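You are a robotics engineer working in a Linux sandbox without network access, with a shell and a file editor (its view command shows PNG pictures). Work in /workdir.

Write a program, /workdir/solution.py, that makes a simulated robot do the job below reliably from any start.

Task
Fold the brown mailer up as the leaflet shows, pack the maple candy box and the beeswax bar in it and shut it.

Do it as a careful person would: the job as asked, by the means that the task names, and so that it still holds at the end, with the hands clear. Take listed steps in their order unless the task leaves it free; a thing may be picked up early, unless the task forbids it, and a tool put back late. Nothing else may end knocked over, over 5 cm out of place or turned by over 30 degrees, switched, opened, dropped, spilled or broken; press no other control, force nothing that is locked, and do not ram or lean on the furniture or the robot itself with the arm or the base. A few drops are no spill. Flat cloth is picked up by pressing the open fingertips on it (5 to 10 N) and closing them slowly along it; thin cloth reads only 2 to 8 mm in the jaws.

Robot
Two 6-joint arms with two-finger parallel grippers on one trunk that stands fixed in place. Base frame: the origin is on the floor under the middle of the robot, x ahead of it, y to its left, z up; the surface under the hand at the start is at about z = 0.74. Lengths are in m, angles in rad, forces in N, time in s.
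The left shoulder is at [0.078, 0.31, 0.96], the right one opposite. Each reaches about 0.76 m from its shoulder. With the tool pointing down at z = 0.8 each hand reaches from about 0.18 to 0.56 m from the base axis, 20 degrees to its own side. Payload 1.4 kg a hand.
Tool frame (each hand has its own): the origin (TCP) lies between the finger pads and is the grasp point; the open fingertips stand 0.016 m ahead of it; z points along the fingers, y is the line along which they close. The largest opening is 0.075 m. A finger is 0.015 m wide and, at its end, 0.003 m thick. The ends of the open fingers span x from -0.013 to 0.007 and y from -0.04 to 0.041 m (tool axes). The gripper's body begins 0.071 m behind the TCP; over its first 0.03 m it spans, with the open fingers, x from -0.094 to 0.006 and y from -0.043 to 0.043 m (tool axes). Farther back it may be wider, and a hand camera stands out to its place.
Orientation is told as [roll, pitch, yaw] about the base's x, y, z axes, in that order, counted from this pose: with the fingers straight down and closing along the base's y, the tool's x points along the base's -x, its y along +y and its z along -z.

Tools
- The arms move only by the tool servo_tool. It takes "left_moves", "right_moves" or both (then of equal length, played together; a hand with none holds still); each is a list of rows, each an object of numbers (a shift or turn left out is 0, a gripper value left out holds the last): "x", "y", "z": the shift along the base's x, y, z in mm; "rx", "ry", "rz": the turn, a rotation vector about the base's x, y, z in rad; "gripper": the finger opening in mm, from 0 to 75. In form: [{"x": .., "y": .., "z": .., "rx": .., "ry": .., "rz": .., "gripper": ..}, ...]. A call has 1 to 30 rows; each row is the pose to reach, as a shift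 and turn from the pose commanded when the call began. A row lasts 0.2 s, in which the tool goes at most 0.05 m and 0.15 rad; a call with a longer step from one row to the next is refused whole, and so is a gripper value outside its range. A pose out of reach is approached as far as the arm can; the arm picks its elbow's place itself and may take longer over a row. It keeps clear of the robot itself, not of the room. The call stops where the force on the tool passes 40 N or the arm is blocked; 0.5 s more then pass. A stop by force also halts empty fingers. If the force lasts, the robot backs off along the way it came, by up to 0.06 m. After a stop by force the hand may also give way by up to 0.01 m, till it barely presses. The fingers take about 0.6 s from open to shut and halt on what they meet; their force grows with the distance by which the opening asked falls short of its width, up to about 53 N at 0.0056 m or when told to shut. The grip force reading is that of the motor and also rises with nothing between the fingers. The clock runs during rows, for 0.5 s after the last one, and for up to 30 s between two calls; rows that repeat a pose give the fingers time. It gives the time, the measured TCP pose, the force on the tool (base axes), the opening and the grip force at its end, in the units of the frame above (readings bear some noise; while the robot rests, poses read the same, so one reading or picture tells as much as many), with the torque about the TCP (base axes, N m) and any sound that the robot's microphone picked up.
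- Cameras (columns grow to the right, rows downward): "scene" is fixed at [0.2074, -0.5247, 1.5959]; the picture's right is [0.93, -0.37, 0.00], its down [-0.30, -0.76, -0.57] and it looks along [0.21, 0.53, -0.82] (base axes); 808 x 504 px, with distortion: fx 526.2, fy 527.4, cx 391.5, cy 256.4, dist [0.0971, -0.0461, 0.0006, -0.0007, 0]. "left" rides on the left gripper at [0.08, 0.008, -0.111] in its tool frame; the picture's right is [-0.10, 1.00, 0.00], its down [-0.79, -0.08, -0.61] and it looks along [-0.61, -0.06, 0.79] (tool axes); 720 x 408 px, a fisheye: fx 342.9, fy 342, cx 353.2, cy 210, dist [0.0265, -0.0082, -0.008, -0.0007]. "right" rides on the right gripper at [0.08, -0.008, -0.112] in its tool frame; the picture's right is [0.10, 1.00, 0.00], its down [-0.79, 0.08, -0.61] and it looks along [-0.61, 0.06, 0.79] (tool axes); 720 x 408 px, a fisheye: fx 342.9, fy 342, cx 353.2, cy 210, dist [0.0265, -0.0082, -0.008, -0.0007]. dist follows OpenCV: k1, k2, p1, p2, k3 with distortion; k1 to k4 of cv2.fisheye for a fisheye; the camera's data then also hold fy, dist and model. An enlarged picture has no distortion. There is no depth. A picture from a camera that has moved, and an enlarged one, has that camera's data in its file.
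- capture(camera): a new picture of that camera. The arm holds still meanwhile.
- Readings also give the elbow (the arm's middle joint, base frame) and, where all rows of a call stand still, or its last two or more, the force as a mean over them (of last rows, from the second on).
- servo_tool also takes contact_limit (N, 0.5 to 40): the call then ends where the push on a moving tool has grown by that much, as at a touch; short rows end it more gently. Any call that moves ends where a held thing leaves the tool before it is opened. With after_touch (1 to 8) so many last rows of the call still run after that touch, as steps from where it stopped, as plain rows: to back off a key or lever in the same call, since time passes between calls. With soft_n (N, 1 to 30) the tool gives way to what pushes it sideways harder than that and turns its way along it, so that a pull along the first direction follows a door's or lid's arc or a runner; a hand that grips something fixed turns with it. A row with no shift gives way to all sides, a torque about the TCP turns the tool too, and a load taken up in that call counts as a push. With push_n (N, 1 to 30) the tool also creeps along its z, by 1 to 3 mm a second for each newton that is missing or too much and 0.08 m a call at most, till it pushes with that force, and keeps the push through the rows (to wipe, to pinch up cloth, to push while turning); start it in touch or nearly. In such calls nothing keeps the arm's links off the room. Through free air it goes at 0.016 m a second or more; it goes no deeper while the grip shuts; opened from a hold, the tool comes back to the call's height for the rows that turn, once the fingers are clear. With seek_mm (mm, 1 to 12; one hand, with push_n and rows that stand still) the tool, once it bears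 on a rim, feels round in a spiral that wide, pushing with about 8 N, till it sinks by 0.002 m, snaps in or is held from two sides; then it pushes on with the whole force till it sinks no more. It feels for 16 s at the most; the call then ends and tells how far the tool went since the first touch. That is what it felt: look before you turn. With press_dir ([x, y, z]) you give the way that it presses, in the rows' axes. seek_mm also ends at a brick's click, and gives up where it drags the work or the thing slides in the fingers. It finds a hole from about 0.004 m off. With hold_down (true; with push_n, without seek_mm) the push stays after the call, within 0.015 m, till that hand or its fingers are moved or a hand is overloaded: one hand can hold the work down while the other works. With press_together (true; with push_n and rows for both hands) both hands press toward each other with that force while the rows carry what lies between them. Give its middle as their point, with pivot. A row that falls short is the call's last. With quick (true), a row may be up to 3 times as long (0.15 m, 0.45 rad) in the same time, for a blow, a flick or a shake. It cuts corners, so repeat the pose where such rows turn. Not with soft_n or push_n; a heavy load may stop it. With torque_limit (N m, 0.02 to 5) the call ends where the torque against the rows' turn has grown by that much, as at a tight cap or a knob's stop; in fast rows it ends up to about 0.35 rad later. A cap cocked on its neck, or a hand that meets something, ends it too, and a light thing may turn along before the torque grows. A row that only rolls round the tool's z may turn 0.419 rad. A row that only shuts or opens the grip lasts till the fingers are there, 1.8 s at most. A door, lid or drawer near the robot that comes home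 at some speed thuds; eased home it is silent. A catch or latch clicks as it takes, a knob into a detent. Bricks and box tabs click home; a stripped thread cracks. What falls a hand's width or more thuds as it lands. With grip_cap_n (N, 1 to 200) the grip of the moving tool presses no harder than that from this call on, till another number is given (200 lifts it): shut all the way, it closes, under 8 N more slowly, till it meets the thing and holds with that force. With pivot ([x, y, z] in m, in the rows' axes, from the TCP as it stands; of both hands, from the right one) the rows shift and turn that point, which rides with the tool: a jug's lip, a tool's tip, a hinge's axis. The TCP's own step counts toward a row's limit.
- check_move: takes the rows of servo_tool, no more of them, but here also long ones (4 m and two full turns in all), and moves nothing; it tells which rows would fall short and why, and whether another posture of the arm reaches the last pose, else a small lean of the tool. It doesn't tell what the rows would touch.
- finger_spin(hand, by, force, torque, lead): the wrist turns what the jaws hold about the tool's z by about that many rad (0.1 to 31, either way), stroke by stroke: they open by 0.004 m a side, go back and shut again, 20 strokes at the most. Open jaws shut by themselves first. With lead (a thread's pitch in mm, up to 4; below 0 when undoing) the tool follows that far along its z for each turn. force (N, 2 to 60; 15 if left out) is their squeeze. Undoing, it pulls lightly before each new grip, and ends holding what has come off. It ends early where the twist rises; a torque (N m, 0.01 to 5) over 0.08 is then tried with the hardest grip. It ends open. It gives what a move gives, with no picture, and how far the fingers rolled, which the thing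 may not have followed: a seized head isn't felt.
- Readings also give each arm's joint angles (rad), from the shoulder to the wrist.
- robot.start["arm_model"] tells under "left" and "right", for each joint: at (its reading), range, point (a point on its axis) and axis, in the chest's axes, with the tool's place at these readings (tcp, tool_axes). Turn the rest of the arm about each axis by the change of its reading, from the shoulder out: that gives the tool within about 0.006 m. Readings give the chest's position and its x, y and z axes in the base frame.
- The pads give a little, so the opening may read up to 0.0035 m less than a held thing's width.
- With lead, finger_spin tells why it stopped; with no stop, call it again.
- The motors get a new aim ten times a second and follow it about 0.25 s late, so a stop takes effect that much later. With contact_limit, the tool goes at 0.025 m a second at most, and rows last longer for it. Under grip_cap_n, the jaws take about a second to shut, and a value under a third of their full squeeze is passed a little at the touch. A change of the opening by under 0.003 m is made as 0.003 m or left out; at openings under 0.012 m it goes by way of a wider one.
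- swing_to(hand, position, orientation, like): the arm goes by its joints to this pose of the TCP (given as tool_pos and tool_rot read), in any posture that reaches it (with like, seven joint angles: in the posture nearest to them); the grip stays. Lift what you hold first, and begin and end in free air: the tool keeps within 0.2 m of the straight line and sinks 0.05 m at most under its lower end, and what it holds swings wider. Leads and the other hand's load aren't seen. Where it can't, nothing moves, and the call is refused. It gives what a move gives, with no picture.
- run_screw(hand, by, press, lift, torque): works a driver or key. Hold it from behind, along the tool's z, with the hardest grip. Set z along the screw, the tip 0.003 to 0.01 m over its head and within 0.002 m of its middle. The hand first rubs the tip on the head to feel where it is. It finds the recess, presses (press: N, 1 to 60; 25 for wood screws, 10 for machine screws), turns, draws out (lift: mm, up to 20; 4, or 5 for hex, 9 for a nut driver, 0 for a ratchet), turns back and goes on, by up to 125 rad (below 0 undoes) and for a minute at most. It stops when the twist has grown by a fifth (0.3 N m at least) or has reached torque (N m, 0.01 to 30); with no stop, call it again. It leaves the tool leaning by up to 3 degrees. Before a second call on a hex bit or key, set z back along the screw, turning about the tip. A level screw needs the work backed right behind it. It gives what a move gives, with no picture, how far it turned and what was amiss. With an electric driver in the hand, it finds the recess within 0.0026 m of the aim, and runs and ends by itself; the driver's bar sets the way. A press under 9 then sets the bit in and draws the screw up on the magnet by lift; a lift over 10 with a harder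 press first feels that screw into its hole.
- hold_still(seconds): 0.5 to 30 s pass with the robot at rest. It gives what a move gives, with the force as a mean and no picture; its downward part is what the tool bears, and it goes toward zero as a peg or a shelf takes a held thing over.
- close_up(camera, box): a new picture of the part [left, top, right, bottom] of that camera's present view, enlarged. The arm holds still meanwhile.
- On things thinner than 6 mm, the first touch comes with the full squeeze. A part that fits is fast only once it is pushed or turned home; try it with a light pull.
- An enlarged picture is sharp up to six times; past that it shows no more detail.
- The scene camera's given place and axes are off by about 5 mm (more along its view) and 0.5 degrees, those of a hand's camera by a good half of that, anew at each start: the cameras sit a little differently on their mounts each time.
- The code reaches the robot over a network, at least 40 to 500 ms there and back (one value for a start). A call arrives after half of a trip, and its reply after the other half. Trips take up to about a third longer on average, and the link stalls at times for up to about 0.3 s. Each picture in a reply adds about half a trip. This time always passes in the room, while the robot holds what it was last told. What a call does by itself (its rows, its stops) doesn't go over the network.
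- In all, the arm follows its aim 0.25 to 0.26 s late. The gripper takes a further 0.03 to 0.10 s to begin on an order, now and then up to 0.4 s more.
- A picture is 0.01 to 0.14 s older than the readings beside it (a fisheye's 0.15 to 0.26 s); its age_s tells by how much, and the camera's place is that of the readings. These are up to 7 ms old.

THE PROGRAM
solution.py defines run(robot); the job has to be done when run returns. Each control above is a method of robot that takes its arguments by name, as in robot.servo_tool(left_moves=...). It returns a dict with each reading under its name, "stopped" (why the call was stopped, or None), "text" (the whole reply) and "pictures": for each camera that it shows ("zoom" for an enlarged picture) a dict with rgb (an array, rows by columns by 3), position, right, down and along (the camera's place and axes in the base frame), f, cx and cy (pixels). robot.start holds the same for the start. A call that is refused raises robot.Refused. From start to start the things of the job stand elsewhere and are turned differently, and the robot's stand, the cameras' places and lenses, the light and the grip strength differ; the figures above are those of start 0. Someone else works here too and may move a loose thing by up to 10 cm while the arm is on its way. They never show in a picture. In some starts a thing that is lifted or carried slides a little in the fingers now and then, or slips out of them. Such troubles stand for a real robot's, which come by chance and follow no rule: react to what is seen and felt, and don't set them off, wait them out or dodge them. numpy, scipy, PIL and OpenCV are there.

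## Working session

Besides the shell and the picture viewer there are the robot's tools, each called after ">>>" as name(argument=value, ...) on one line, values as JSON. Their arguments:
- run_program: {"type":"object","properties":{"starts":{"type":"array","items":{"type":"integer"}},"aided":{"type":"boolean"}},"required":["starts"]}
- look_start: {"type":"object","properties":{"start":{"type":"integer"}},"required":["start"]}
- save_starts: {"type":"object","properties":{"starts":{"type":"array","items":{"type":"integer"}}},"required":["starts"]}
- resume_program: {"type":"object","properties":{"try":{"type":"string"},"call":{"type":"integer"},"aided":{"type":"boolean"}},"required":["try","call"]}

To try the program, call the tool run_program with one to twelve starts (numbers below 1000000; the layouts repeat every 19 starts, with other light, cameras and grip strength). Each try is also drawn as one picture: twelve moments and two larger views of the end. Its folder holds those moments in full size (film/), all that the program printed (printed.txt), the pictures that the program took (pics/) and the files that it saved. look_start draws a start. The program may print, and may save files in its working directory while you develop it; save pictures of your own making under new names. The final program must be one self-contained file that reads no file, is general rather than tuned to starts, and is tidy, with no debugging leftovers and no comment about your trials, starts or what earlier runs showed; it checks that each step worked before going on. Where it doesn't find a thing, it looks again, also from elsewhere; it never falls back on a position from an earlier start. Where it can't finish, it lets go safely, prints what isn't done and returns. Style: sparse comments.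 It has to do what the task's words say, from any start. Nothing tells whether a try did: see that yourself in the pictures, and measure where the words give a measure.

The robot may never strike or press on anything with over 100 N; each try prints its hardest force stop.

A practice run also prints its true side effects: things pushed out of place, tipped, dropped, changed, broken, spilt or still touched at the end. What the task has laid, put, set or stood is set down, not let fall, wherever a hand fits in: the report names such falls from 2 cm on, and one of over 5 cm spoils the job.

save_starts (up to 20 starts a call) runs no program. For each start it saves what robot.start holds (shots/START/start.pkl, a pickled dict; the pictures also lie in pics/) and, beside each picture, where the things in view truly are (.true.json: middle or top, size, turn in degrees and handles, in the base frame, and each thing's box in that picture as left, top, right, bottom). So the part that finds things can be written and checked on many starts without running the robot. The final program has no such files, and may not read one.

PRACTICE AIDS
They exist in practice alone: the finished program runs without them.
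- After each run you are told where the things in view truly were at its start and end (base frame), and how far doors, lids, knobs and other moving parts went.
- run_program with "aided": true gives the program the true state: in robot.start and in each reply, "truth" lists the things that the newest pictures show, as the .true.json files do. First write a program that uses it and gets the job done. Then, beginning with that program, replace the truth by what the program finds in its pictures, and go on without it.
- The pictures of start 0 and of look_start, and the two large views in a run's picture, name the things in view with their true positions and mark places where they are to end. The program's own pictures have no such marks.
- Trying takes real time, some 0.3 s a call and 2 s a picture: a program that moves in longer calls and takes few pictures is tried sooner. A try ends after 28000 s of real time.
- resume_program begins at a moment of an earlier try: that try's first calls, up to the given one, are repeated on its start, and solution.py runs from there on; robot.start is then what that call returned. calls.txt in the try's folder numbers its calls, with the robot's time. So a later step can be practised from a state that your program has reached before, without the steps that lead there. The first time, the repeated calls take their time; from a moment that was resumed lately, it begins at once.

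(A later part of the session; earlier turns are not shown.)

```bash
cd /workdir && sed -n 330,745p solution.py
```

```text
    """One arm. Its trim holds what the motors' readings miss: six joint offsets, a shift of the hand,
    a tilt of the arm's foot, and a shift and turn of the camera on its mount."""

    def __init__(self, side, start):
        self.side, self.name = side, 'left' if side == LEFT else 'right'
        self.trim = USUAL_TRIM.copy()
        model = start['arm_model'][self.name]
        R = Rotation.from_matrix(np.array(model['tool_axes']).T).as_matrix()
        self.sent = Aim((np.array(model['tcp']) + start['chest position']) * 1000 + R[:, 2] * TIP, R, 75)
        self.read(start)
        self.take_over(self.sent)
        view = View(start['pictures'][self.name])
        self.mount = (view.p - self.reading.p) @ self.reading.R, self.reading.R.T @ view.R

    def read(self, reply):
        R = Rotation.from_euler('xyz', reply[self.name + '_tool_rot']).as_matrix() @ DOWN
        self.gap = reply[self.name + '_finger_gap'] * 1000
        self.reading = Aim(np.array(reply[self.name + '_tool_pos']) * 1000 + R[:, 2] * TIP, R, self.gap)
        self.motors = inverse(self.side, self.reading.p, R)[0]
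        self.torque = STIFFNESS * (inverse(self.side, self.sent.p, self.sent.R)[0] - self.motors)
        self.q = self.motors + self.error(self.motors, self.torque, self.trim)
        self.p, self.R = forward(self.side, self.q)[:2]
        self.force = np.array(reply[self.name + '_wrist_force'])

    def has_card(self):
        return 1 < self.gap < 6

    def holds(self, item):
        return abs(self.gap - item.size[1]) < 5

    def weight(self, q):
        """The torque that gravity puts on each joint."""
        p, R, joints, axes = forward(self.side, q)
        centres = np.array([joints[1:3].mean(0), joints[2:4].mean(0), joints[4], p + R @ [-44, 0, -120]])
        levers = WEIGHTS @ centres - WEIGHTS.sum(1)[:, None] * joints
        return (np.cross(UP, levers) * axes).sum(1) / 1000

    def error(self, motors, torque, trim):
        """How far the joints truly stand from the motors."""
        p, _, joints, axes = forward(self.side, motors)
        jacobian = np.r_[np.cross(axes, p - joints).T, axes.T]
        tilt = np.radians([*trim[9:11], 0])
        shift, lean = np.linalg.solve(jacobian, np.c_[[*trim[6:9], 0, 0, 0], [*np.cross(tilt, p - joints[0]), *tilt]]).T
        load = self.weight(motors) - torque
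        return (np.radians(trim[:6] + GIVE * load + PLAY * np.tanh(load / 0.1))
                + shift / max(1, np.abs(shift).max() / 0.168) + lean)

    def motors_for(self, q, torque=0):
        motors = q
        for _ in range(3):
            motors = q - self.error(motors, torque, self.trim)
        return motors

    def camera(self, motors, torque, trim):
        p, R = forward(self.side, motors + self.error(motors, torque, trim))[:2]
        return p + R @ (self.mount[0] + trim[11:14]), R @ turn(np.radians(trim[14:])) @ self.mount[1]

    def balls(self, aim):
        return arm_balls(self.side, inverse(self.side, aim.p, aim.R)[0], aim.gap)

    def room(self, aim):
        """Roughly how many mm the aim stays off the joints' limits and the robot's chest."""
        q, margin = inverse(self.side, aim.p, aim.R)
        if margin < 0:
            return 200 * margin
        motors = q - self.error(q, 0, self.trim)
        margin = min(margin, (motors - JOINT_RANGE[0]).min(), (JOINT_RANGE[1] - motors).min())
        return min(200 * margin, *(chest_room(arm_balls(self.side, angles, aim.gap)) for angles in (q, motors)))

    def take_over(self, commanded):
        self.sent, self.aim = commanded, Aim(self.p, self.R, commanded.gap)
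        self.last_q, self.heading = self.q, np.zeros(6)

    def command(self, aim):
        """The pose to command so that soft, sticky joints come to the aim and press as it asks."""
        q = inverse(self.side, aim.p, aim.R)[0]
        self.heading = np.clip(self.heading + (q - self.last_q) / 0.002, -1, 1)
        self.last_q = q
        p, _, joints, axes = forward(self.side, q)
        weight = self.weight(q)
        lead = (DEADBAND + DEADBAND_PER_LOAD * np.abs(weight)) * self.heading - SAG * weight
        torque = np.cross(axes, p - aim.R[:, 2] * aim.back - joints) @ aim.force / 1000 + STIFFNESS * lead
        return Aim(*forward(self.side, self.motors_for(q, torque) + torque / STIFFNESS)[:2], aim.gap)


class Hands:
    def __init__(self, robot):
        self.robot, self.clicks = robot, 0
        self.left, self.right = self.arms = [Arm(side, robot.start) for side in (LEFT, RIGHT)]

    def other(self, arm):
        return self.right if arm is self.left else self.left

    def call(self, control, **arguments):
        try:
            return getattr(self.robot, control)(**arguments)
        except self.robot.Refused as refusal:
            raise Trouble(refusal) from refusal

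    def read(self, reply):
        self.reply = reply
        self.clicks += str(reply.get('heard')).count('click')
        for arm in self.arms:
            arm.read(reply)

    def wait(self, seconds):
        self.read(self.call('hold_still', seconds=seconds))

    def settle(self, arm):
        """A stop leaves the commanded pose unknown by a little; this sets it anew, in free air."""
        self.read(self.call(
            'swing_to', hand=arm.name, position=((arm.sent.p - arm.sent.R[:, 2] * TIP) / 1000).tolist(),
            orientation=Rotation.from_matrix(arm.sent.R @ DOWN).as_euler('xyz').tolist()))

    def go(self, arm, *aims, **options):
        self.move({arm: aims}, **options)

    def move(self, paths, rest=0, carrying=False, **options):
        """Takes each arm through its aims."""
        for arm, aims in paths.items():
            check(min(map(arm.room, aims)) > min(0, arm.room(arm.aim) - 1), f'the {arm.name} arm cannot reach')
        commands = []
        for leg in range(max(map(len, paths.values()))):
            goals = {arm: aims[min(leg, len(aims) - 1)] for arm, aims in paths.items()}
            count = int(max(arm.aim.steps_to(goal, goal.pace, 0.125) for arm, goal in goals.items()) - 1e-6) + 1
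            commands += [[arm.command(arm.aim.toward(goals[arm], (i + 1) / count)) if arm in goals else arm.sent
                          for arm in self.arms] for i in range(count)]
            for arm in goals:
                arm.aim = goals[arm]
        commands, moving = commands + commands[-1:] * rest, list(paths)
        while commands:
            rows = [[arm.sent for arm in self.arms]]
            for command in commands:
                pairs = list(zip(rows[-1], command))
                parts = int(max(a.steps_to(b, 46, 0.145) for a, b in pairs) - 1e-6) + 1
                rows += [[a.toward(b, (k + 1) / parts) for a, b in pairs] for k in range(parts)]
            rows, commands = rows[1:31], rows[31:]
            self.send(moving, rows, **options)
            if self.reply['stopped']:
                slid, moving = re.search(r'stopped in row (\d+).*held thing left', self.reply['text']), self.arms
                for arm in self.arms:
                    arm.sent = arm.reading.shifted(gap=arm.sent.gap)
                check(slid and not carrying, self.reply['stopped'])
                commands = rows[int(slid[1]):] + commands or rows[-1:]
                options.pop('grip_cap_n', None)
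            check('out of reach' not in self.reply['text'], 'an arm fell short')

    def send(self, moving, rows, **options):
        for arm, commands in zip(self.arms, zip(*rows)):
            if arm in moving:
                options[arm.name + '_moves'] = [command.row(arm.sent) for command in commands]
        reply = self.call('servo_tool', **options)
        self.left.sent, self.right.sent = rows[-1]
        self.read(reply)


# ---------------------------------------------------------------- seeing

def warmth_of(rgb):
    return (rgb[..., 0] - rgb[..., 2]) / (rgb[..., 0] + rgb[..., 2] + 10)


class View:
    """A picture, its colours balanced on the blue table top, and its camera."""

    def __init__(self, picture, pose=None):
        self.lens = picture
        self.p, self.R = pose or (np.array(picture['position']) * 1000, Rotation.from_matrix(
            np.c_[picture['right'], picture['down'], picture['along']]).as_matrix())
        self.rgb = cv2.GaussianBlur(picture['rgb'].astype(np.float32), (0, 0), 0.7)
        warmth = warmth_of(self.rgb)
        self.rgb *= [78, 101, 130] / np.median(self.rgb[warmth < np.percentile(warmth, 5) + 0.08], 0)
        self.warmth = warmth_of(self.rgb)
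        red, _, blue = np.moveaxis(self.rgb, 2, 0)
        card = (self.warmth > 0.12) & (self.warmth < 0.4)
        self.blueness = blue - red * (np.median(blue[card] / red[card]) if card.any() else 0.6)

    def pixels(self, points, pose=None):
        p, R = pose or (self.p, self.R)
        x, y, z = np.moveaxis((points - p) @ R, -1, 0)
        k = self.lens.get('dist', [0] * 4)
        if self.lens.get('model') == 'fisheye':
            r = np.hypot(x, y) + 1e-9
            angle = np.minimum(np.arctan2(r, z), 1.45)
            gain = angle * np.polyval([*k[::-1], 1], angle ** 2) / r
            x, y = x * gain, y * gain
        else:
            x, y = x / z, y / z
            r2 = np.minimum(x * x + y * y, 1.2)
            gain = 1 + k[0] * r2 + k[1] * r2 ** 2 + 2 * k[2] * y + 2 * k[3] * x
            x, y = x * gain + k[3] * r2, y * gain + k[2] * r2
        f = self.lens['f']
        return np.stack([x * f + self.lens['cx'], y * self.lens.get('fy', f) + self.lens['cy']], -1)


def sample(image, pixels):
    return map_coordinates(image, [pixels[..., 1], pixels[..., 0]], order=1)


def match_edges(mailer, view, reach):
    """Where the mailer's outline meets the blue table top near where it is expected."""
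    half = UP * CARD / 2
    middle, along, out, over, under = view.pixels(mailer.placed(RIM_PANEL, np.array(
        [RIM, RIM + np.cross(RIM_OUT, UP), RIM + RIM_OUT, RIM + half, RIM - half])))
    normal = (along - middle)[:, ::-1] * [1, -1]
    normal *= (np.sign(((out - middle) * normal).sum(1)) / (norm(normal) + 1e-9))[:, None]
    upper = (((over - under) * normal).sum(1) > 0)[:, None]
    edge = np.where(upper, over, under)
    cover = np.zeros(view.warmth.shape, np.uint8)
    for number in range(len(PANELS)):
        for face in (over, under):
            cv2.fillPoly(cover, [np.round(face[RIM_PANEL == number]).astype(np.int32)], 1)
    free = np.flatnonzero(sample(cover, edge + normal * 3) + sample(cover, edge + normal * 7) == 0)
    steps = np.arange(-reach - 3, reach + 3.1, 0.5)
    line = edge[free, None] + steps[:, None] * normal[free, None]
    warmth, blueness = sample(view.warmth, line), sample(view.blueness, line)
    level = (blueness[:, :-13] + blueness[:, 13:]) / 2
    before, after = level - blueness[:, 6:-7], level - blueness[:, 7:-6]
    crossing = (warmth[:, :-13] > 0.08) & (warmth[:, 13:] < -0.1) & (before > 0) & (after <= 0)
    offsets = np.where(crossing, steps[6:-7] + 0.5 * before / (np.abs(before - after) + 1e-9), 1e3)
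    offset = offsets[np.arange(len(free)), np.abs(offsets).argmin(1)]
    found, offset = free[offset < 1e3], offset[offset < 1e3]
    return (RIM_PANEL[found], (RIM + np.where(upper, half, -half))[found],
            edge[found] + normal[found] * offset[:, None], normal[found])


def fit(mailer, views, spread, slack=(0.7, 0.12), reaches=(20, 12, 7, 4, 3)):
    """Moves the values named in spread, and each camera within its slack, till the outline fits the pictures.

    Returns the mailer and the number of outline points that fit; the views are corrected in place."""
    poses = [(view.p, view.R) for view in views]
    scale = np.r_[list(spread.values()), np.tile(np.repeat(slack, 3), len(views))]

    def unpack(x):
        x = x * scale
        changed = mailer.changed({key: mailer[key] + dx for key, dx in zip(spread, x)})
        return changed, [(p + dx[:3], turn(np.radians(dx[3:])) @ R)
                         for (p, R), dx in zip(poses, x[len(spread):].reshape(-1, 6))]

    def misses(x):
        changed, cameras = unpack(x)
        return np.concatenate([((view.pixels(changed.placed(panel, points), camera) - pixels) * normal).sum(1)
                               for view, camera, (panel, points, pixels, normal) in zip(views, cameras, matches)])

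    x, fitted = np.zeros(len(scale)), mailer
    for reach in reaches:
        matches = [match_edges(fitted, view, reach) for view in views]
        r = misses(x)
        J = np.array([misses(x + e * 1e-3) - r for e in np.eye(len(x))]).T / 1e-3
        step = np.zeros(len(x))
        for _ in range(8):
            weight = 1 / np.hypot(1, (r + J @ step) * 8 / reach) / (reach / 3) ** 2
            step = -np.linalg.solve(J.T * weight @ J + np.eye(len(x)), J.T @ (weight * r) + x)
        x = x + step
        fitted, cameras = unpack(x)
        for view, camera in zip(views, cameras):
            view.p, view.R = camera
    return fitted, int((np.abs(misses(x)) < 0.8).sum())


CELL = 4
GRID = np.stack([*np.meshgrid(np.arange(-100, 1000, CELL), np.arange(-700, 700, CELL), indexing='ij')], -1)
GRID = np.concatenate([GRID, np.full((*GRID.shape[:2], 1), TABLE)], -1)


def find_blank(views):
    """The flat blank's place, by sliding its shape over the part of the table that is within reach."""
    warmth = np.array([sample(view.warmth, view.pixels(GRID)) for view in views]) * (norm(GRID[..., :2]) < 750)
    card, blue = np.float32((warmth > 0.08) & (warmth < 0.45)).sum(0), np.float32(warmth < -0.1).sum(0)
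    results = []
    for yaw in range(-60, 61, 4):
        shape = np.zeros((161, 161), np.float32)
        for _, _, _, outline in PANELS.values():
            cv2.fillPoly(shape, [np.round((outline @ Rz(yaw)[:2, :2].T)[:, ::-1] / CELL + 80).astype(np.int32)], 1)
        margin = cv2.dilate(shape, np.ones((11, 11))) - shape
        score = cv2.filter2D(card - 3 * blue, -1, shape) + cv2.filter2D(2 * (blue - card), -1, margin)
        results.append((score.max(), *GRID[np.unravel_index(score.argmax(), score.shape)][:2], yaw))
    return Mailer(dict(zip(('x', 'y', 'yaw'), max(results)[1:])))


def patches(warmth, likeness):
    """Places that may be the item: those in its colour, alone and with all that adjoins them on the blue table."""
    blobs = cv2.connectedComponents(np.uint8(warmth > -0.02))[1]
    for level in (1, 0.7):
        own = (warmth > 0.2) & (likeness > level)
        specks = cv2.connectedComponents(np.uint8(own))[1]
        own &= np.bincount(specks.ravel())[specks] > 7
        count, groups = cv2.connectedComponents(cv2.dilate(np.uint8(own), np.ones((33, 33))))
        for patch in (own & (groups == group) for group in range(1, count)):
            if patch.sum() >= 20:
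                yield from (shape for shape in (patch, np.isin(blobs, blobs[patch])) if shape.sum() <= 4000)


def find_item(item, view, floor=0):
    """By how many mm the item's outline misses the likeliest patch in the picture, and its place there."""
    fine = cv2.resize(GRID, None, fx=2, fy=2) + UP * floor
    pixels = view.pixels(fine)
    warmth = sample(view.warmth, pixels)
    redness = sample(view.rgb @ np.float32([1, -2, 1]) / (view.rgb.sum(2) + 15), pixels)
    ways = np.array([Rz(angle)[0] for angle in range(0, 360, 10)])
    turned = np.array([item.corners @ Rz(yaw).T for yaw in range(180)])
    results = [(np.inf, 0, 0, 0)]
    for shape in patches(warmth, item.colour[0] * warmth + item.colour[1] * redness):
        extent, middle = (fine[shape] @ ways.T).max(0), fine[shape].mean(0)
        for _ in range(3):
            rays = middle + turned - view.p
            shadows = view.p + rays * (middle[2] - view.p[2]) / rays[..., 2:]
            misses = extent - (shadows @ ways.T).max(1)
            shifts = misses @ ways * 2 / len(ways)
            errors = np.sqrt(((misses - shifts @ ways.T) ** 2).mean(1))
            middle = middle + shifts[errors.argmin()]
        results.append((errors.min(), *middle[:2], errors.argmin()))
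    return min(results)[0], Place(*min(results)[1:])


# ---------------------------------------------------------------- measuring the folded mailer

def hidden(frames, points, eye):
    """Which points have card between them and the eye."""
    R, t = frames
    eyes, ends = ((eye - t)[:, None] @ R), (points - t[:, None]) @ R
    share = (CARD / 2 - ends[..., 2]) / (eyes[..., 2] - ends[..., 2] + 1e-9)
    panel, point = np.nonzero((share > 0.004) & (share < 1))
    hits = ends[panel, point, :2] + (eyes[panel, 0, :2] - ends[panel, point, :2]) * share[panel, point, None]
    u, v = np.clip(hits + 300.5, 0, 599).astype(int).T
    return np.bincount(point[FLAT[u, v] == panel], minlength=len(points)) > 0


def halved(image):
    return cv2.resize(np.float32(image), None, fx=0.5, fy=0.5, interpolation=cv2.INTER_AREA)


class Evidence:
    """What a picture says for and against a shape of the mailer."""

    def __init__(self, view, bare):
        self.view = view
        table, inside = np.zeros(view.warmth.shape, np.uint8), cv2.erode(np.uint8(bare), np.ones((9, 9)))
        for border in cv2.findContours(inside, cv2.RETR_EXTERNAL, cv2.CHAIN_APPROX_NONE)[0]:
            cv2.fillPoly(table, [np.int32(view.pixels(GRID[border[:, 0, 1], border[:, 0, 0]]))], 1)
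        card = (view.warmth > 0.09) & (view.warmth < 0.5)
        self.card = halved(card * table)
        self.area = halved(card * (0.2 + 0.8 * table) - (view.warmth < -0.11))
        light = np.log(cv2.GaussianBlur(view.rgb[..., 0], (0, 0), 0.7) + 50)
        slopes = [cv2.Sobel(light, -1, *order) / 0.28 for order in ((1, 0), (0, 1))]
        ridges = cv2.Canny(*[np.int16(100 * slope) for slope in slopes], 20, 45, L2gradient=True) > 0
        edges = ridges * np.hypot(*slopes).clip(0, 1)
        self.edges = cv2.dilate(np.float32(card), np.ones((3, 3))) * (edges - cv2.blur(edges, (15, 15)) - 0.03)

    def cover(self, rim):
        cover = np.zeros(self.area.shape, np.float32)
        for outline in np.split(np.int32(self.view.pixels(rim) * 8 - 4), RIM_STARTS):
            cv2.fillPoly(cover, [outline], 1, shift=4)
        return cover

    def covered(self, rim):
        """Card under the shape, less blue table under it, in pixels."""
        return 4 * np.vdot(self.cover(rim), self.area)

    def traced(self, frames, strokes):
        """How much of the visible edges runs along steps in brightness, in pixels."""
        band = np.zeros(self.edges.shape, np.float32)
        seen = ~hidden(frames, strokes.mean(1), self.view.p)
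        cv2.polylines(band, np.int32(self.view.pixels(strokes[seen]) * 16), False, 1, 2, shift=4)
        return np.vdot(band, self.edges)

    def misfit(self, rim):
        """The area in pixels, slivers aside, of card left out of the shape and of table within it."""
        cover = self.cover(rim)
        wrong = np.where(cover > 0, -self.area, self.card * cv2.dilate(cover, np.ones((25, 25)))) > 0.5
        return 4 * int(cv2.morphologyEx(np.uint8(wrong), cv2.MORPH_OPEN, np.ones((3, 3))).sum())


def measure(before, expected, views, bare):
    """The shape of the mailer that the pictures bear out best, and the area in pixels that it does not explain."""
    proofs = [Evidence(view, bare) for view in views]
    hoped, free = before.changed(expected), before.free_hinges()

    def merit(m, edges=True):
        rim = m.placed(RIM_PANEL, RIM)
        total = sum(proof.covered(rim) for proof in proofs) - 200 * max(0, TABLE - 3 - rim[:, 2].min())
        if edges:
            frames = tuple(map(np.array, zip(*m.frames().values())))
            strokes = m.placed(RIM_PANEL, RIM + np.cross(RIM_OUT, UP) * [[[1.5]], [[-1.5]]]).swapaxes(0, 1)
            total += 5 * sum(proof.traced(frames, strokes) for proof in proofs)
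        return total - sum(abs(m[key] - hoped[key]) * (2 if key in expected else 6) for key in free)

    def climb(m, moves, steps, edges):
        best = merit(m, edges)
        for step, move, sign in itertools.product(steps, moves, (1, -1)):
            while True:
                trial = m.moved({key: sign * step * share for key, share in move.items()})
                value = merit(trial, edges)
                if value <= best:
                    break
                m, best = trial, value
        return m

    def roughly(m):
        m = max((m.moved({'x': x, 'y': y}) for x, y in itertools.product((0, 45, -45, 90, -90), repeat=2)),
                key=lambda m: merit(m, False))
        return climb(climb(m, slides, (24, 12, 6), False), slides + hinges, (12, 6, 6, 3), False)

    slides = [{'x': 1}, {'y': 1}, {'yaw': 0.5}]
    hinges = [{key: 1} for key in free] + [{'back': 1, 'lid': -1}, {'lid': 1, 'tuck': -1}]
    spread = {'x': 10, 'y': 10, 'yaw': 5} | {key: 4 for key in free}
    poses = [(view.p, view.R) for view in views]
    m = max((roughly(before.toward(expected, t)) for t in ((1, 0.5, 0) if expected else [0])), key=merit)
    m = fit(m, views, spread, reaches=(10, 6, 4))[0]
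    for key in free:
        m = max((m.moved({key: turned}) for turned in range(-48, 49, 4)), key=merit)
    m = climb(m, hinges, (3, 1.5), True)
    for view, pose in zip(views, poses):
        view.p, view.R = pose
    m = fit(m, views, spread, reaches=(6, 4, 3))[0]
    return m, sum(proof.misfit(m.placed(RIM_PANEL, RIM)) for proof in proofs)
```

```bash
cd /workdir && cp solution.py old/final_108.py
```

```text
(no output)
```

>>> run_program(starts=[100,101,102,103,104,105,106,107,108,109,110,111])

```text
start 100: the program ran to its end; ended at 951 s after 393 calls; force stops 0; side effects: none; picture: runs/108_start100/film.png
truly, at the start (base frame, m): brown mailer middle [0.343, 0.1, 0.741], turned -98.0 degrees; maple candy box middle [0.53, 0.317, 0.749], turned 69.0 degrees; brown mailer inside top [0.347, 0.1, 0.743], turned -98.0 degrees; beeswax bar middle [0.499, -0.14, 0.748], turned 108.0 degrees; end wall middle [0.365, -0.73, 0.798], turned -90.0 degrees; comb frame middle [0.365, -0.77, 0.792], turned -90.0 degrees; brown mailer left inner wall middle [0.368, 0.288, 0.741], turned to 0.0 degrees (shut 90.0, open 0.0); entrance wall middle [0.365, -0.81, 0.798], turned -90.0 degrees; brown mailer left wall top middle [0.364, 0.254, 0.741], turned to 0.0 degrees (shut 90.0, open 0.0); brown mailer left front ear middle [0.274, 0.219, 0.741], turned to -0.0 degrees (shut 90.0, open 0.0); notched hive wall middle [0.475, -0.83, 0.798], turned -90.0 degrees; comb frame middle [0.365, -0.85, 0.792], turned -90.0 degrees; brown mailer right inner wall middle [0.319, -0.087, 0.741], turned to 0.0 degrees (shut 90.0, open 0.0); brown mailer left outer wall middle [0.359, 0.219, 0.741], turned to -0.0 degrees (shut 90.0, open 0.0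); hive parts stand middle [0.415, -0.83, 0.755], turned -90.0 degrees; notched hive wall middle [0.52, -0.83, 0.798], turned -90.0 degrees
truly, at the end (base frame, m): brown mailer right wall top middle [0.392, -0.09, 0.804], turned to 93.7 degrees (shut 90.0, open 0.0); brown mailer left wall top middle [0.395, 0.081, 0.804], turned to 93.7 degrees (shut 90.0, open 0.0); brown mailer right outer wall middle [0.391, -0.093, 0.773], turned to 89.6 degrees (shut 90.0, open 0.0); brown mailer left outer wall middle [0.395, 0.084, 0.773], turned to 89.6 degrees (shut 90.0, open 0.0); brown mailer right lid wing middle [0.393, -0.081, 0.779], turned to 91.1 degrees (shut 90.0, open 0.0); brown mailer right inner wall middle [0.392, -0.086, 0.773], turned to 85.7 degrees (shut 90.0, open 0.0); brown mailer left inner wall middle [0.395, 0.077, 0.773], turned to 85.7 degrees (shut 90.0, open 0.0); brown mailer lid middle [0.394, -0.005, 0.802], turned to 91.1 degrees (shut 90.0, open 0.0); brown mailer back wall middle [0.447, -0.006, 0.773], turned to 91.2 degrees (shut 90.0, open 0.0); brown mailer tuck flap middle [0.342, -0.003, 0.772], turned to 88.5 degrees (shut 90.0, open 0.0); brown mailer front wall middle [0.339, -0.003, 0.773], turned to 89.2 degrees (shut 90.0, open 0.0); leaflet middle [0.744, 0.015, 0.873], turned -92.0 degrees
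truly, parts that move: brown mailer left inner wall turns from 90 (shut) to 0 (open) degrees: 0 at the start, 0 to 110.7 on the way, 85.7 at the end; brown mailer left wall top turns from 90 (shut) to 0 (open) degrees: 0 at the start, -0.4 to 94.9 on the way, 93.7 at the end; brown mailer left front ear turns from 90 (shut) to 0 (open) degrees: -0 at the start, -13.1 to 157.1 on the way, 89.7 at the end; brown mailer right inner wall turns from 90 (shut) to 0 (open) degrees: 0 at the start, -0.1 to 106.6 on the way, 85.7 at the end; brown mailer left outer wall turns from 90 (shut) to 0 (open) degrees: -0 at the start, -1.2 to 90.5 on the way, 89.6 at the end; brown mailer left back ear turns from 90 (shut) to 0 (open) degrees: 0 at the start, -26.6 to 154.5 on the way, 89.5 at the end; brown mailer front wall turns from 90 (shut) to 0 (open) degrees: 0 at the start, 0 to 141.2 on the way, 89.2 at the end; brown mailer left lid wing turns from 90 (shut) to 0 (open) degrees: 0 at the start, 0 to 156 on the way, 92.3 at the end

start 101: the program ran to its end; ended at 995 s after 376 calls; force stops 0; side effects: none; picture: runs/108_start101/film.png
truly, at the start (base frame, m): brown mailer middle [0.441, 0.098, 0.741], turned -94.0 degrees; maple candy box middle [0.404, 0.36, 0.749], turned -173.0 degrees; brown mailer inside top [0.445, 0.098, 0.743], turned -94.0 degrees; beeswax bar middle [0.523, -0.285, 0.748], turned -178.0 degrees; brown mailer left front ear middle [0.364, 0.213, 0.741], turned to -0.0 degrees (shut 90.0, open 0.0); brown mailer front wall middle [0.356, 0.104, 0.741], turned to 0.0 degrees (shut 90.0, open 0.0); brown mailer left outer wall middle [0.449, 0.218, 0.741], turned to -0.0 degrees (shut 90.0, open 0.0); brown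 mailer left wall top middle [0.451, 0.253, 0.741], turned to 0.0 degrees (shut 90.0, open 0.0); brown mailer left inner wall middle [0.454, 0.287, 0.741], turned to 0.0 degrees (shut 90.0, open 0.0); brown mailer left back ear middle [0.532, 0.201, 0.741], turned to 0.0 degrees (shut 90.0, open 0.0); brown mailer right front ear middle [0.35, -0.004, 0.741], turned to -0.0 degrees (shut 90.0, open 0.0); brown mailer back wall middle [0.527, 0.093, 0.741], turned to -0.0 degrees (shut 90.0, open 0.0); brown mailer right outer wall middle [0.433, -0.021, 0.741], turned to -0.0 degrees (shut 90.0, open 0.0); brown mailer right wall top middle [0.431, -0.056, 0.741], turned to 0.0 degrees (shut 90.0, open 0.0); brown mailer right back ear middle [0.518, -0.016, 0.741], turned to 0.0 degrees (shut 90.0, open 0.0); brown mailer left lid wing middle [0.617, 0.187, 0.741], turned to 0.0 degrees (shut 90.0, open 0.0)
truly, at the end (base frame, m): brown mailer right wall top middle [0.393, -0.087, 0.804], turned to 93.7 degrees (shut 90.0, open 0.0); brown mailer left wall top middle [0.397, 0.083, 0.804], turned to 94.9 degrees (shut 90.0, open 0.0); brown mailer right outer wall middle [0.393, -0.09, 0.773], turned to 89.6 degrees (shut 90.0, open 0.0); brown mailer right lid wing middle [0.394, -0.078, 0.779], turned to 91.5 degrees (shut 90.0, open 0.0); brown mailer left outer wall middle [0.397, 0.086, 0.773], turned to 89.6 degrees (shut 90.0, open 0.0); brown mailer right inner wall middle [0.393, -0.083, 0.773], turned to 85.7 degrees (shut 90.0, open 0.0); brown mailer left inner wall middle [0.397, 0.08, 0.773], turned to 85.4 degrees (shut 90.0, open 0.0); brown mailer left lid wing middle [0.398, 0.074, 0.779], turned to 92.6 degrees (shut 90.0, open 0.0); brown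 mailer lid middle [0.395, -0.002, 0.802], turned to 91.3 degrees (shut 90.0, open 0.0); brown mailer back wall middle [0.448, -0.003, 0.773], turned to 91.1 degrees (shut 90.0, open 0.0); brown mailer front wall middle [0.341, -0.001, 0.773], turned to 89.2 degrees (shut 90.0, open 0.0)
truly, parts that move: brown mailer left front ear turns from 90 (shut) to 0 (open) degrees: -0 at the start, -20.5 to 157.3 on the way, 89.5 at the end; brown mailer front wall turns from 90 (shut) to 0 (open) degrees: 0 at the start, 0 to 143.8 on the way, 89.2 at the end; brown mailer left outer wall turns from 90 (shut) to 0 (open) degrees: -0 at the start, -1.5 to 90.5 on the way, 89.6 at the end; brown mailer left wall top turns from 90 (shut) to 0 (open) degrees: 0 at the start, -0.4 to 94.9 on the way, 94.9 at the end; brown mailer left inner wall turns from 90 (shut) to 0 (open) degrees: 0 at the start, 0 to 110.3 on the way, 85.4 at the end; brown mailer left back ear turns from 90 (shut) to 0 (open) degrees: 0 at the start, -34.1 to 153.4 on the way, 89.5 at the end; brown mailer right front ear turns from 90 (shut) to 0 (open) degrees: -0 at the start, -20.5 to 154.8 on the way, 89.5 at the end; brown mailer back wall turns from 90 (shut) to 0 (open) degrees: -0 at the start, -0 to 108.8 on the way, 91.1 at the end

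start 102: the program ran to its end; ended at 1025 s after 428 calls; force stops 0; side effects: none; picture: runs/108_start102/film.png
truly, at the start (base frame, m): brown mailer middle [0.423, 0.083, 0.741], turned -106.0 degrees; maple candy box middle [0.552, 0.333, 0.749], turned -62.0 degrees; brown mailer inside top [0.427, 0.082, 0.743], turned -106.0 degrees; beeswax bar middle [0.546, -0.216, 0.748], turned 145.0 degrees; end wall middle [0.465, -0.73, 0.798], turned -90.0 degrees; comb frame middle [0.465, -0.77, 0.792], turned -90.0 degrees; entrance wall middle [0.465, -0.81, 0.798], turned -90.0 degrees; brown mailer left inner wall middle [0.476, 0.265, 0.741], turned to 0.0 degrees (shut 90.0, open 0.0); comb frame middle [0.465, -0.85, 0.792], turned -90.0 degrees; brown mailer left front ear middle [0.373, 0.211, 0.741], turned to -0.0 degrees (shut 90.0, open 0.0); brown mailer left wall top middle [0.467, 0.232, 0.741], turned to 0.0 degrees (shut 90.0, open 0.0); hive parts stand middle [0.515, -0.83, 0.755], turned -90.0 degrees; brown mailer right inner wall middle [0.371, -0.099, 0.741], turned to 0.0 degrees (shut 90.0, open 0.0); notched hive wall middle [0.575, -0.83, 0.798], turned -90.0 degrees; queen excluder middle [0.465, -0.89, 0.792], turned -90.0 degrees
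truly, at the end (base frame, m): brown mailer right wall top middle [0.381, -0.082, 0.804], turned to 93.7 degrees (shut 90.0, open 0.0); brown mailer left wall top middle [0.378, 0.089, 0.804], turned to 94.9 degrees (shut 90.0, open 0.0); brown mailer right outer wall middle [0.381, -0.085, 0.773], turned to 89.6 degrees (shut 90.0, open 0.0); brown mailer right lid wing middle [0.382, -0.073, 0.779], turned to 91.0 degrees (shut 90.0, open 0.0); brown mailer right inner wall middle [0.381, -0.078, 0.773], turned to 85.7 degrees (shut 90.0, open 0.0); brown mailer left outer wall middle [0.378, 0.092, 0.773], turned to 89.6 degrees (shut 90.0, open 0.0); brown mailer left lid wing middle [0.38, 0.08, 0.779], turned to 92.2 degrees (shut 90.0, open 0.0); brown mailer left inner wall middle [0.378, 0.085, 0.773], turned to 85.4 degrees (shut 90.0, open 0.0); brown mailer lid middle [0.38, 0.003, 0.802], turned to 91.4 degrees (shut 90.0, open 0.0); brown mailer back wall middle [0.433, 0.004, 0.773], turned to 91.1 degrees (shut 90.0, open 0.0); brown mailer front wall middle [0.325, 0.002, 0.773], turned to 89.3 degrees (shut 90.0, open 0.0)
truly, parts that move: brown mailer left inner wall turns from 90 (shut) to 0 (open) degrees: 0 at the start, 0 to 111.2 on the way, 85.4 at the end; brown mailer left front ear turns from 90 (shut) to 0 (open) degrees: -0 at the start, -20.9 to 157.1 on the way, 89.5 at the end; brown mailer left wall top turns from 90 (shut) to 0 (open) degrees: 0 at the start, -0.5 to 94.9 on the way, 94.9 at the end; brown mailer right inner wall turns from 90 (shut) to 0 (open) degrees: 0 at the start, 0 to 109.9 on the way, 85.7 at the end; brown mailer left outer wall turns from 90 (shut) to 0 (open) degrees: -0 at the start, -1.6 to 90.5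 on the way, 89.6 at the end; brown mailer front wall turns from 90 (shut) to 0 (open) degrees: 0 at the start, 0 to 143.9 on the way, 89.3 at the end; brown mailer left back ear turns from 90 (shut) to 0 (open) degrees: 0 at the start, -27.6 to 153.7 on the way, 89.5 at the end; brown mailer right wall top turns from 90 (shut) to 0 (open) degrees: 0 at the start, 0 to 98.7 on the way, 93.7 at the end

start 103: the program ran to its end; ended at 1112 s after 482 calls; force stops 0; side effects: none; picture: runs/108_start103/film.png
truly, at the start (base frame, m): brown mailer middle [0.282, -0.075, 0.741], turned -76.0 degrees; maple candy box middle [0.562, 0.224, 0.749], turned 131.0 degrees; brown mailer inside top [0.286, -0.075, 0.743], turned -76.0 degrees; beeswax bar middle [0.49, -0.401, 0.748], turned -177.0 degrees; brown mailer right inner wall middle [0.327, -0.259, 0.741], turned to 0.0 degrees (shut 90.0, open 0.0); brown mailer right wall top middle [0.319, -0.226, 0.741], turned to 0.0 degrees (shut 90.0, open 0.0); brown mailer right front ear middle [0.226, -0.201, 0.741], turned to -0.0 degrees (shut 90.0, open 0.0); brown mailer right outer wall middle [0.31, -0.192, 0.741], turned to -0.0 degrees (shut 90.0, open 0.0); brown mailer left inner wall middle [0.237, 0.108, 0.741], turned to 0.0 degrees (shut 90.0, open 0.0)
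truly, at the end (base frame, m): brown mailer right wall top middle [0.382, -0.084, 0.804], turned to 93.7 degrees (shut 90.0, open 0.0); brown mailer left wall top middle [0.39, 0.087, 0.804], turned to 94.9 degrees (shut 90.0, open 0.0); brown mailer left outer wall middle [0.391, 0.09, 0.773], turned to 89.6 degrees (shut 90.0, open 0.0); brown mailer right outer wall middle [0.382, -0.087, 0.773], turned to 89.6 degrees (shut 90.0, open 0.0); brown mailer right lid wing middle [0.384, -0.075, 0.779], turned to 91.1 degrees (shut 90.0, open 0.0); brown mailer left inner wall middle [0.39, 0.083, 0.773], turned to 85.3 degrees (shut 90.0, open 0.0); brown mailer left lid wing middle [0.391, 0.077, 0.779], turned to 92.7 degrees (shut 90.0, open 0.0); brown mailer right inner wall middle [0.382, -0.08, 0.773], turned to 85.6 degrees (shut 90.0, open 0.0); brown mailer lid middle [0.387, 0.002, 0.802], turned to 91.1 degrees (shut 90.0, open 0.0); brown mailer back wall middle [0.44, -0.001, 0.773], turned to 91.2 degrees (shut 90.0, open 0.0); brown mailer tuck flap middle [0.335, 0.004, 0.772], turned to 88.5 degrees (shut 90.0, open 0.0); brown mailer front wall middle [0.332, 0.004, 0.773], turned to 89.2 degrees (shut 90.0, open 0.0); leaflet middle [0.687, -0.101, 0.873], turned -93.0 degrees
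truly, parts that move: brown mailer right inner wall turns from 90 (shut) to 0 (open) degrees: 0 at the start, 0 to 108.2 on the way, 85.6 at the end; brown mailer right wall top turns from 90 (shut) to 0 (open) degrees: 0 at the start, -0.3 to 98.6 on the way, 93.7 at the end; brown mailer right front ear turns from 90 (shut) to 0 (open) degrees: -0 at the start, -13.5 to 153.1 on the way, 89.5 at the end; brown mailer right outer wall turns from 90 (shut) to 0 (open) degrees: -0 at the start, -0 to 90.4 on the way, 89.6 at the end; brown mailer left inner wall turns from 90 (shut) to 0 (open) degrees: 0 at the start, 0 to 109.3 on the way, 85.3 at the end; brown mailer right back ear turns from 90 (shut) to 0 (open) degrees: 0 at the start, -25.4 to 152.6 on the way, 89.5 at the end; brown mailer right lid wing turns from 90 (shut) to 0 (open) degrees: 0 at the start, -24.8 to 153.9 on the way, 91.1 at the end; brown mailer front wall turns from 90 (shut) to 0 (open) degrees: 0 at the start, 0 to 141.4 on the way, 89.2 at the end

start 104: the program ran to its end; ended at 1149 s after 417 calls; force stops 0; side effects: none; picture: runs/108_start104/film.png
truly, at the start (base frame, m): brown mailer middle [0.265, 0.017, 0.741], turned -89.0 degrees; maple candy box middle [0.424, 0.327, 0.749], turned 166.0 degrees; brown mailer inside top [0.269, 0.017, 0.743], turned -89.0 degrees; beeswax bar middle [0.322, -0.367, 0.748], turned -105.0 degrees; brown mailer left back ear middle [0.347, 0.127, 0.741], turned to 0.0 degrees (shut 90.0, open 0.0); brown mailer left outer wall middle [0.263, 0.137, 0.741], turned to -0.0 degrees (shut 90.0, open 0.0); brown mailer left wall top middle [0.262, 0.172, 0.741], turned to 0.0 degrees (shut 90.0, open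 0.0); brown mailer left inner wall middle [0.261, 0.206, 0.741], turned to 0.0 degrees (shut 90.0, open 0.0); brown mailer back wall middle [0.351, 0.019, 0.741], turned to -0.0 degrees (shut 90.0, open 0.0); brown mailer left lid wing middle [0.433, 0.121, 0.741], turned to 0.0 degrees (shut 90.0, open 0.0); brown mailer left front ear middle [0.179, 0.124, 0.741], turned to -0.0 degrees (shut 90.0, open 0.0); brown mailer right outer wall middle [0.268, -0.103, 0.741], turned to -0.0 degrees (shut 90.0, open 0.0); brown mailer lid middle [0.435, 0.02, 0.741], turned to -0.0 degrees (shut 90.0, open 0.0); brown mailer front wall middle [0.18, 0.015, 0.741], turned to 0.0 degrees (shut 90.0, open 0.0); brown mailer right wall top middle [0.269, -0.138, 0.741], turned to 0.0 degrees (shut 90.0, open 0.0); brown mailer right front ear middle [0.184, -0.094, 0.741], turned to -0.0 degrees (shut 90.0, open 0.0)
truly, at the end (base frame, m): brown mailer right wall top middle [0.379, -0.089, 0.804], turned to 93.4 degrees (shut 90.0, open 0.0); brown mailer left wall top middle [0.378, 0.081, 0.804], turned to 93.1 degrees (shut 90.0, open 0.0); brown mailer right outer wall middle [0.379, -0.093, 0.773], turned to 89.6 degrees (shut 90.0, open 0.0); brown mailer left outer wall middle [0.378, 0.084, 0.773], turned to 89.6 degrees (shut 90.0, open 0.0); brown mailer right lid wing middle [0.38, -0.08, 0.779], turned to 92.5 degrees (shut 90.0, open 0.0); brown mailer right inner wall middle [0.379, -0.085, 0.773], turned to 86.0 degrees (shut 90.0, open 0.0); brown mailer left inner wall middle [0.378, 0.077, 0.773], turned to 86.3 degrees (shut 90.0, open 0.0); brown mailer lid middle [0.379, -0.004, 0.802], turned to 91.3 degrees (shut 90.0, open 0.0); brown mailer back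 wall middle [0.432, -0.004, 0.773], turned to 91.1 degrees (shut 90.0, open 0.0); brown mailer front wall middle [0.324, -0.004, 0.773], turned to 89.3 degrees (shut 90.0, open 0.0); leaflet middle [0.68, 0.012, 0.873], turned -88.0 degrees
truly, parts that move: brown mailer left back ear turns from 90 (shut) to 0 (open) degrees: 0 at the start, -27 to 153.8 on the way, 89.5 at the end; brown mailer left outer wall turns from 90 (shut) to 0 (open) degrees: -0 at the start, -1.1 to 90.5 on the way, 89.6 at the end; brown mailer left wall top turns from 90 (shut) to 0 (open) degrees: 0 at the start, -0.3 to 94.9 on the way, 93.1 at the end; brown mailer left inner wall turns from 90 (shut) to 0 (open) degrees: 0 at the start, 0 to 109.8 on the way, 86.3 at the end; brown mailer back wall turns from 90 (shut) to 0 (open) degrees: -0 at the start, -0 to 109.3 on the way, 91.1 at the end; brown mailer left lid wing turns from 90 (shut) to 0 (open) degrees: 0 at the start, 0 to 156.6 on the way, 91.8 at the end; brown mailer left front ear turns from 90 (shut) to 0 (open) degrees: -0 at the start, -24.9 to 158.1 on the way, 89.8 at the end; brown mailer right outer wall turns from 90 (shut) to 0 (open) degrees: -0 at the start, -0 to 90.4 on the way, 89.6 at the end

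start 105: the program ran to its end; ended at 944 s after 383 calls; force stops 0; side effects: none; picture: runs/108_start105/film.png
truly, at the start (base frame, m): brown mailer middle [0.346, 0.096, 0.741], turned -62.0 degrees; maple candy box middle [0.588, 0.351, 0.749], turned -8.0 degrees; brown mailer inside top [0.349, 0.098, 0.743], turned -62.0 degrees; beeswax bar middle [0.533, -0.132, 0.748], turned -61.0 degrees; end wall middle [0.415, -0.68, 0.798], turned -90.0 degrees; comb frame middle [0.415, -0.72, 0.792], turned -90.0 degrees; entrance wall middle [0.415, -0.76, 0.798], turned -90.0 degrees; comb frame middle [0.415, -0.8, 0.792], turned -90.0 degrees; brown mailer left inner wall middle [0.257, 0.263, 0.741], turned to 0.0 degrees (shut 90.0, open 0.0); notched hive wall middle [0.525, -0.78, 0.798], turned -90.0 degrees; hive parts stand middle [0.465, -0.78, 0.755], turned -90.0 degrees; notched hive wall middle [0.57, -0.78, 0.798], turned -90.0 degrees; queen excluder middle [0.415, -0.84, 0.792], turned -90.0 degrees; brown mailer left wall top middle [0.273, 0.233, 0.741], turned to 0.0 degrees (shut 90.0, open 0.0); brown mailer left back ear middle [0.369, 0.231, 0.741], turned to 0.0 degrees (shut 90.0, open 0.0); brown mailer left lid wing middle [0.448, 0.264, 0.741], turned to 0.0 degrees (shut 90.0, open 0.0)
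truly, at the end (base frame, m): brown mailer right wall top middle [0.377, -0.086, 0.804], turned to 93.3 degrees (shut 90.0, open 0.0); brown mailer left wall top middle [0.379, 0.085, 0.804], turned to 95.0 degrees (shut 90.0, open 0.0); brown mailer right outer wall middle [0.377, -0.089, 0.773], turned to 89.6 degrees (shut 90.0, open 0.0); brown mailer left outer wall middle [0.379, 0.088, 0.773], turned to 89.6 degrees (shut 90.0, open 0.0); brown mailer right lid wing middle [0.378, -0.076, 0.779], turned to 93.2 degrees (shut 90.0, open 0.0); brown mailer right inner wall middle [0.377, -0.082, 0.773], turned to 86.0 degrees (shut 90.0, open 0.0); brown mailer left lid wing middle [0.38, 0.075, 0.779], turned to 92.9 degrees (shut 90.0, open 0.0); brown mailer left inner wall middle [0.379, 0.081, 0.773], turned to 85.0 degrees (shut 90.0, open 0.0); brown mailer lid middle [0.378, -0.001, 0.802], turned to 91.2 degrees (shut 90.0, open 0.0); brown mailer back wall middle [0.431, -0.001, 0.773], turned to 91.2 degrees (shut 90.0, open 0.0); brown mailer tuck flap middle [0.326, 0.0, 0.772], turned to 88.4 degrees (shut 90.0, open 0.0); brown mailer front wall middle [0.323, 0.0, 0.773], turned to 89.2 degrees (shut 90.0, open 0.0); leaflet middle [0.776, 0.036, 0.873], turned -101.0 degrees
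truly, parts that move: brown mailer left inner wall turns from 90 (shut) to 0 (open) degrees: 0 at the start, 0 to 110.2 on the way, 85 at the end; brown mailer left wall top turns from 90 (shut) to 0 (open) degrees: 0 at the start, -0.3 to 95 on the way, 95 at the end; brown mailer left back ear turns from 90 (shut) to 0 (open) degrees: 0 at the start, -23.9 to 155.3 on the way, 89.5 at the end; brown mailer left lid wing turns from 90 (shut) to 0 (open) degrees: 0 at the start, -12.6 to 156.7 on the way, 92.9 at the end; brown mailer left outer wall turns from 90 (shut) to 0 (open) degrees: -0 at the start, -1.1 to 90.5 on the way, 89.6 at the end; brown mailer left front ear turns from 90 (shut) to 0 (open) degrees: -0 at the start, -9.9 to 159.6 on the way, 89.5 at the end; brown mailer back wall turns from 90 (shut) to 0 (open) degrees: -0 at the start, -0 to 107.8 on the way, 91.2 at the end; brown mailer lid turns from 90 (shut) to 0 (open) degrees: -0 at the start, -57 to 91.3 on the way, 91.2 at the end

start 106: the program ran to its end; ended at 1138 s after 432 calls; force stops 0; side effects: none; picture: runs/108_start106/film.png
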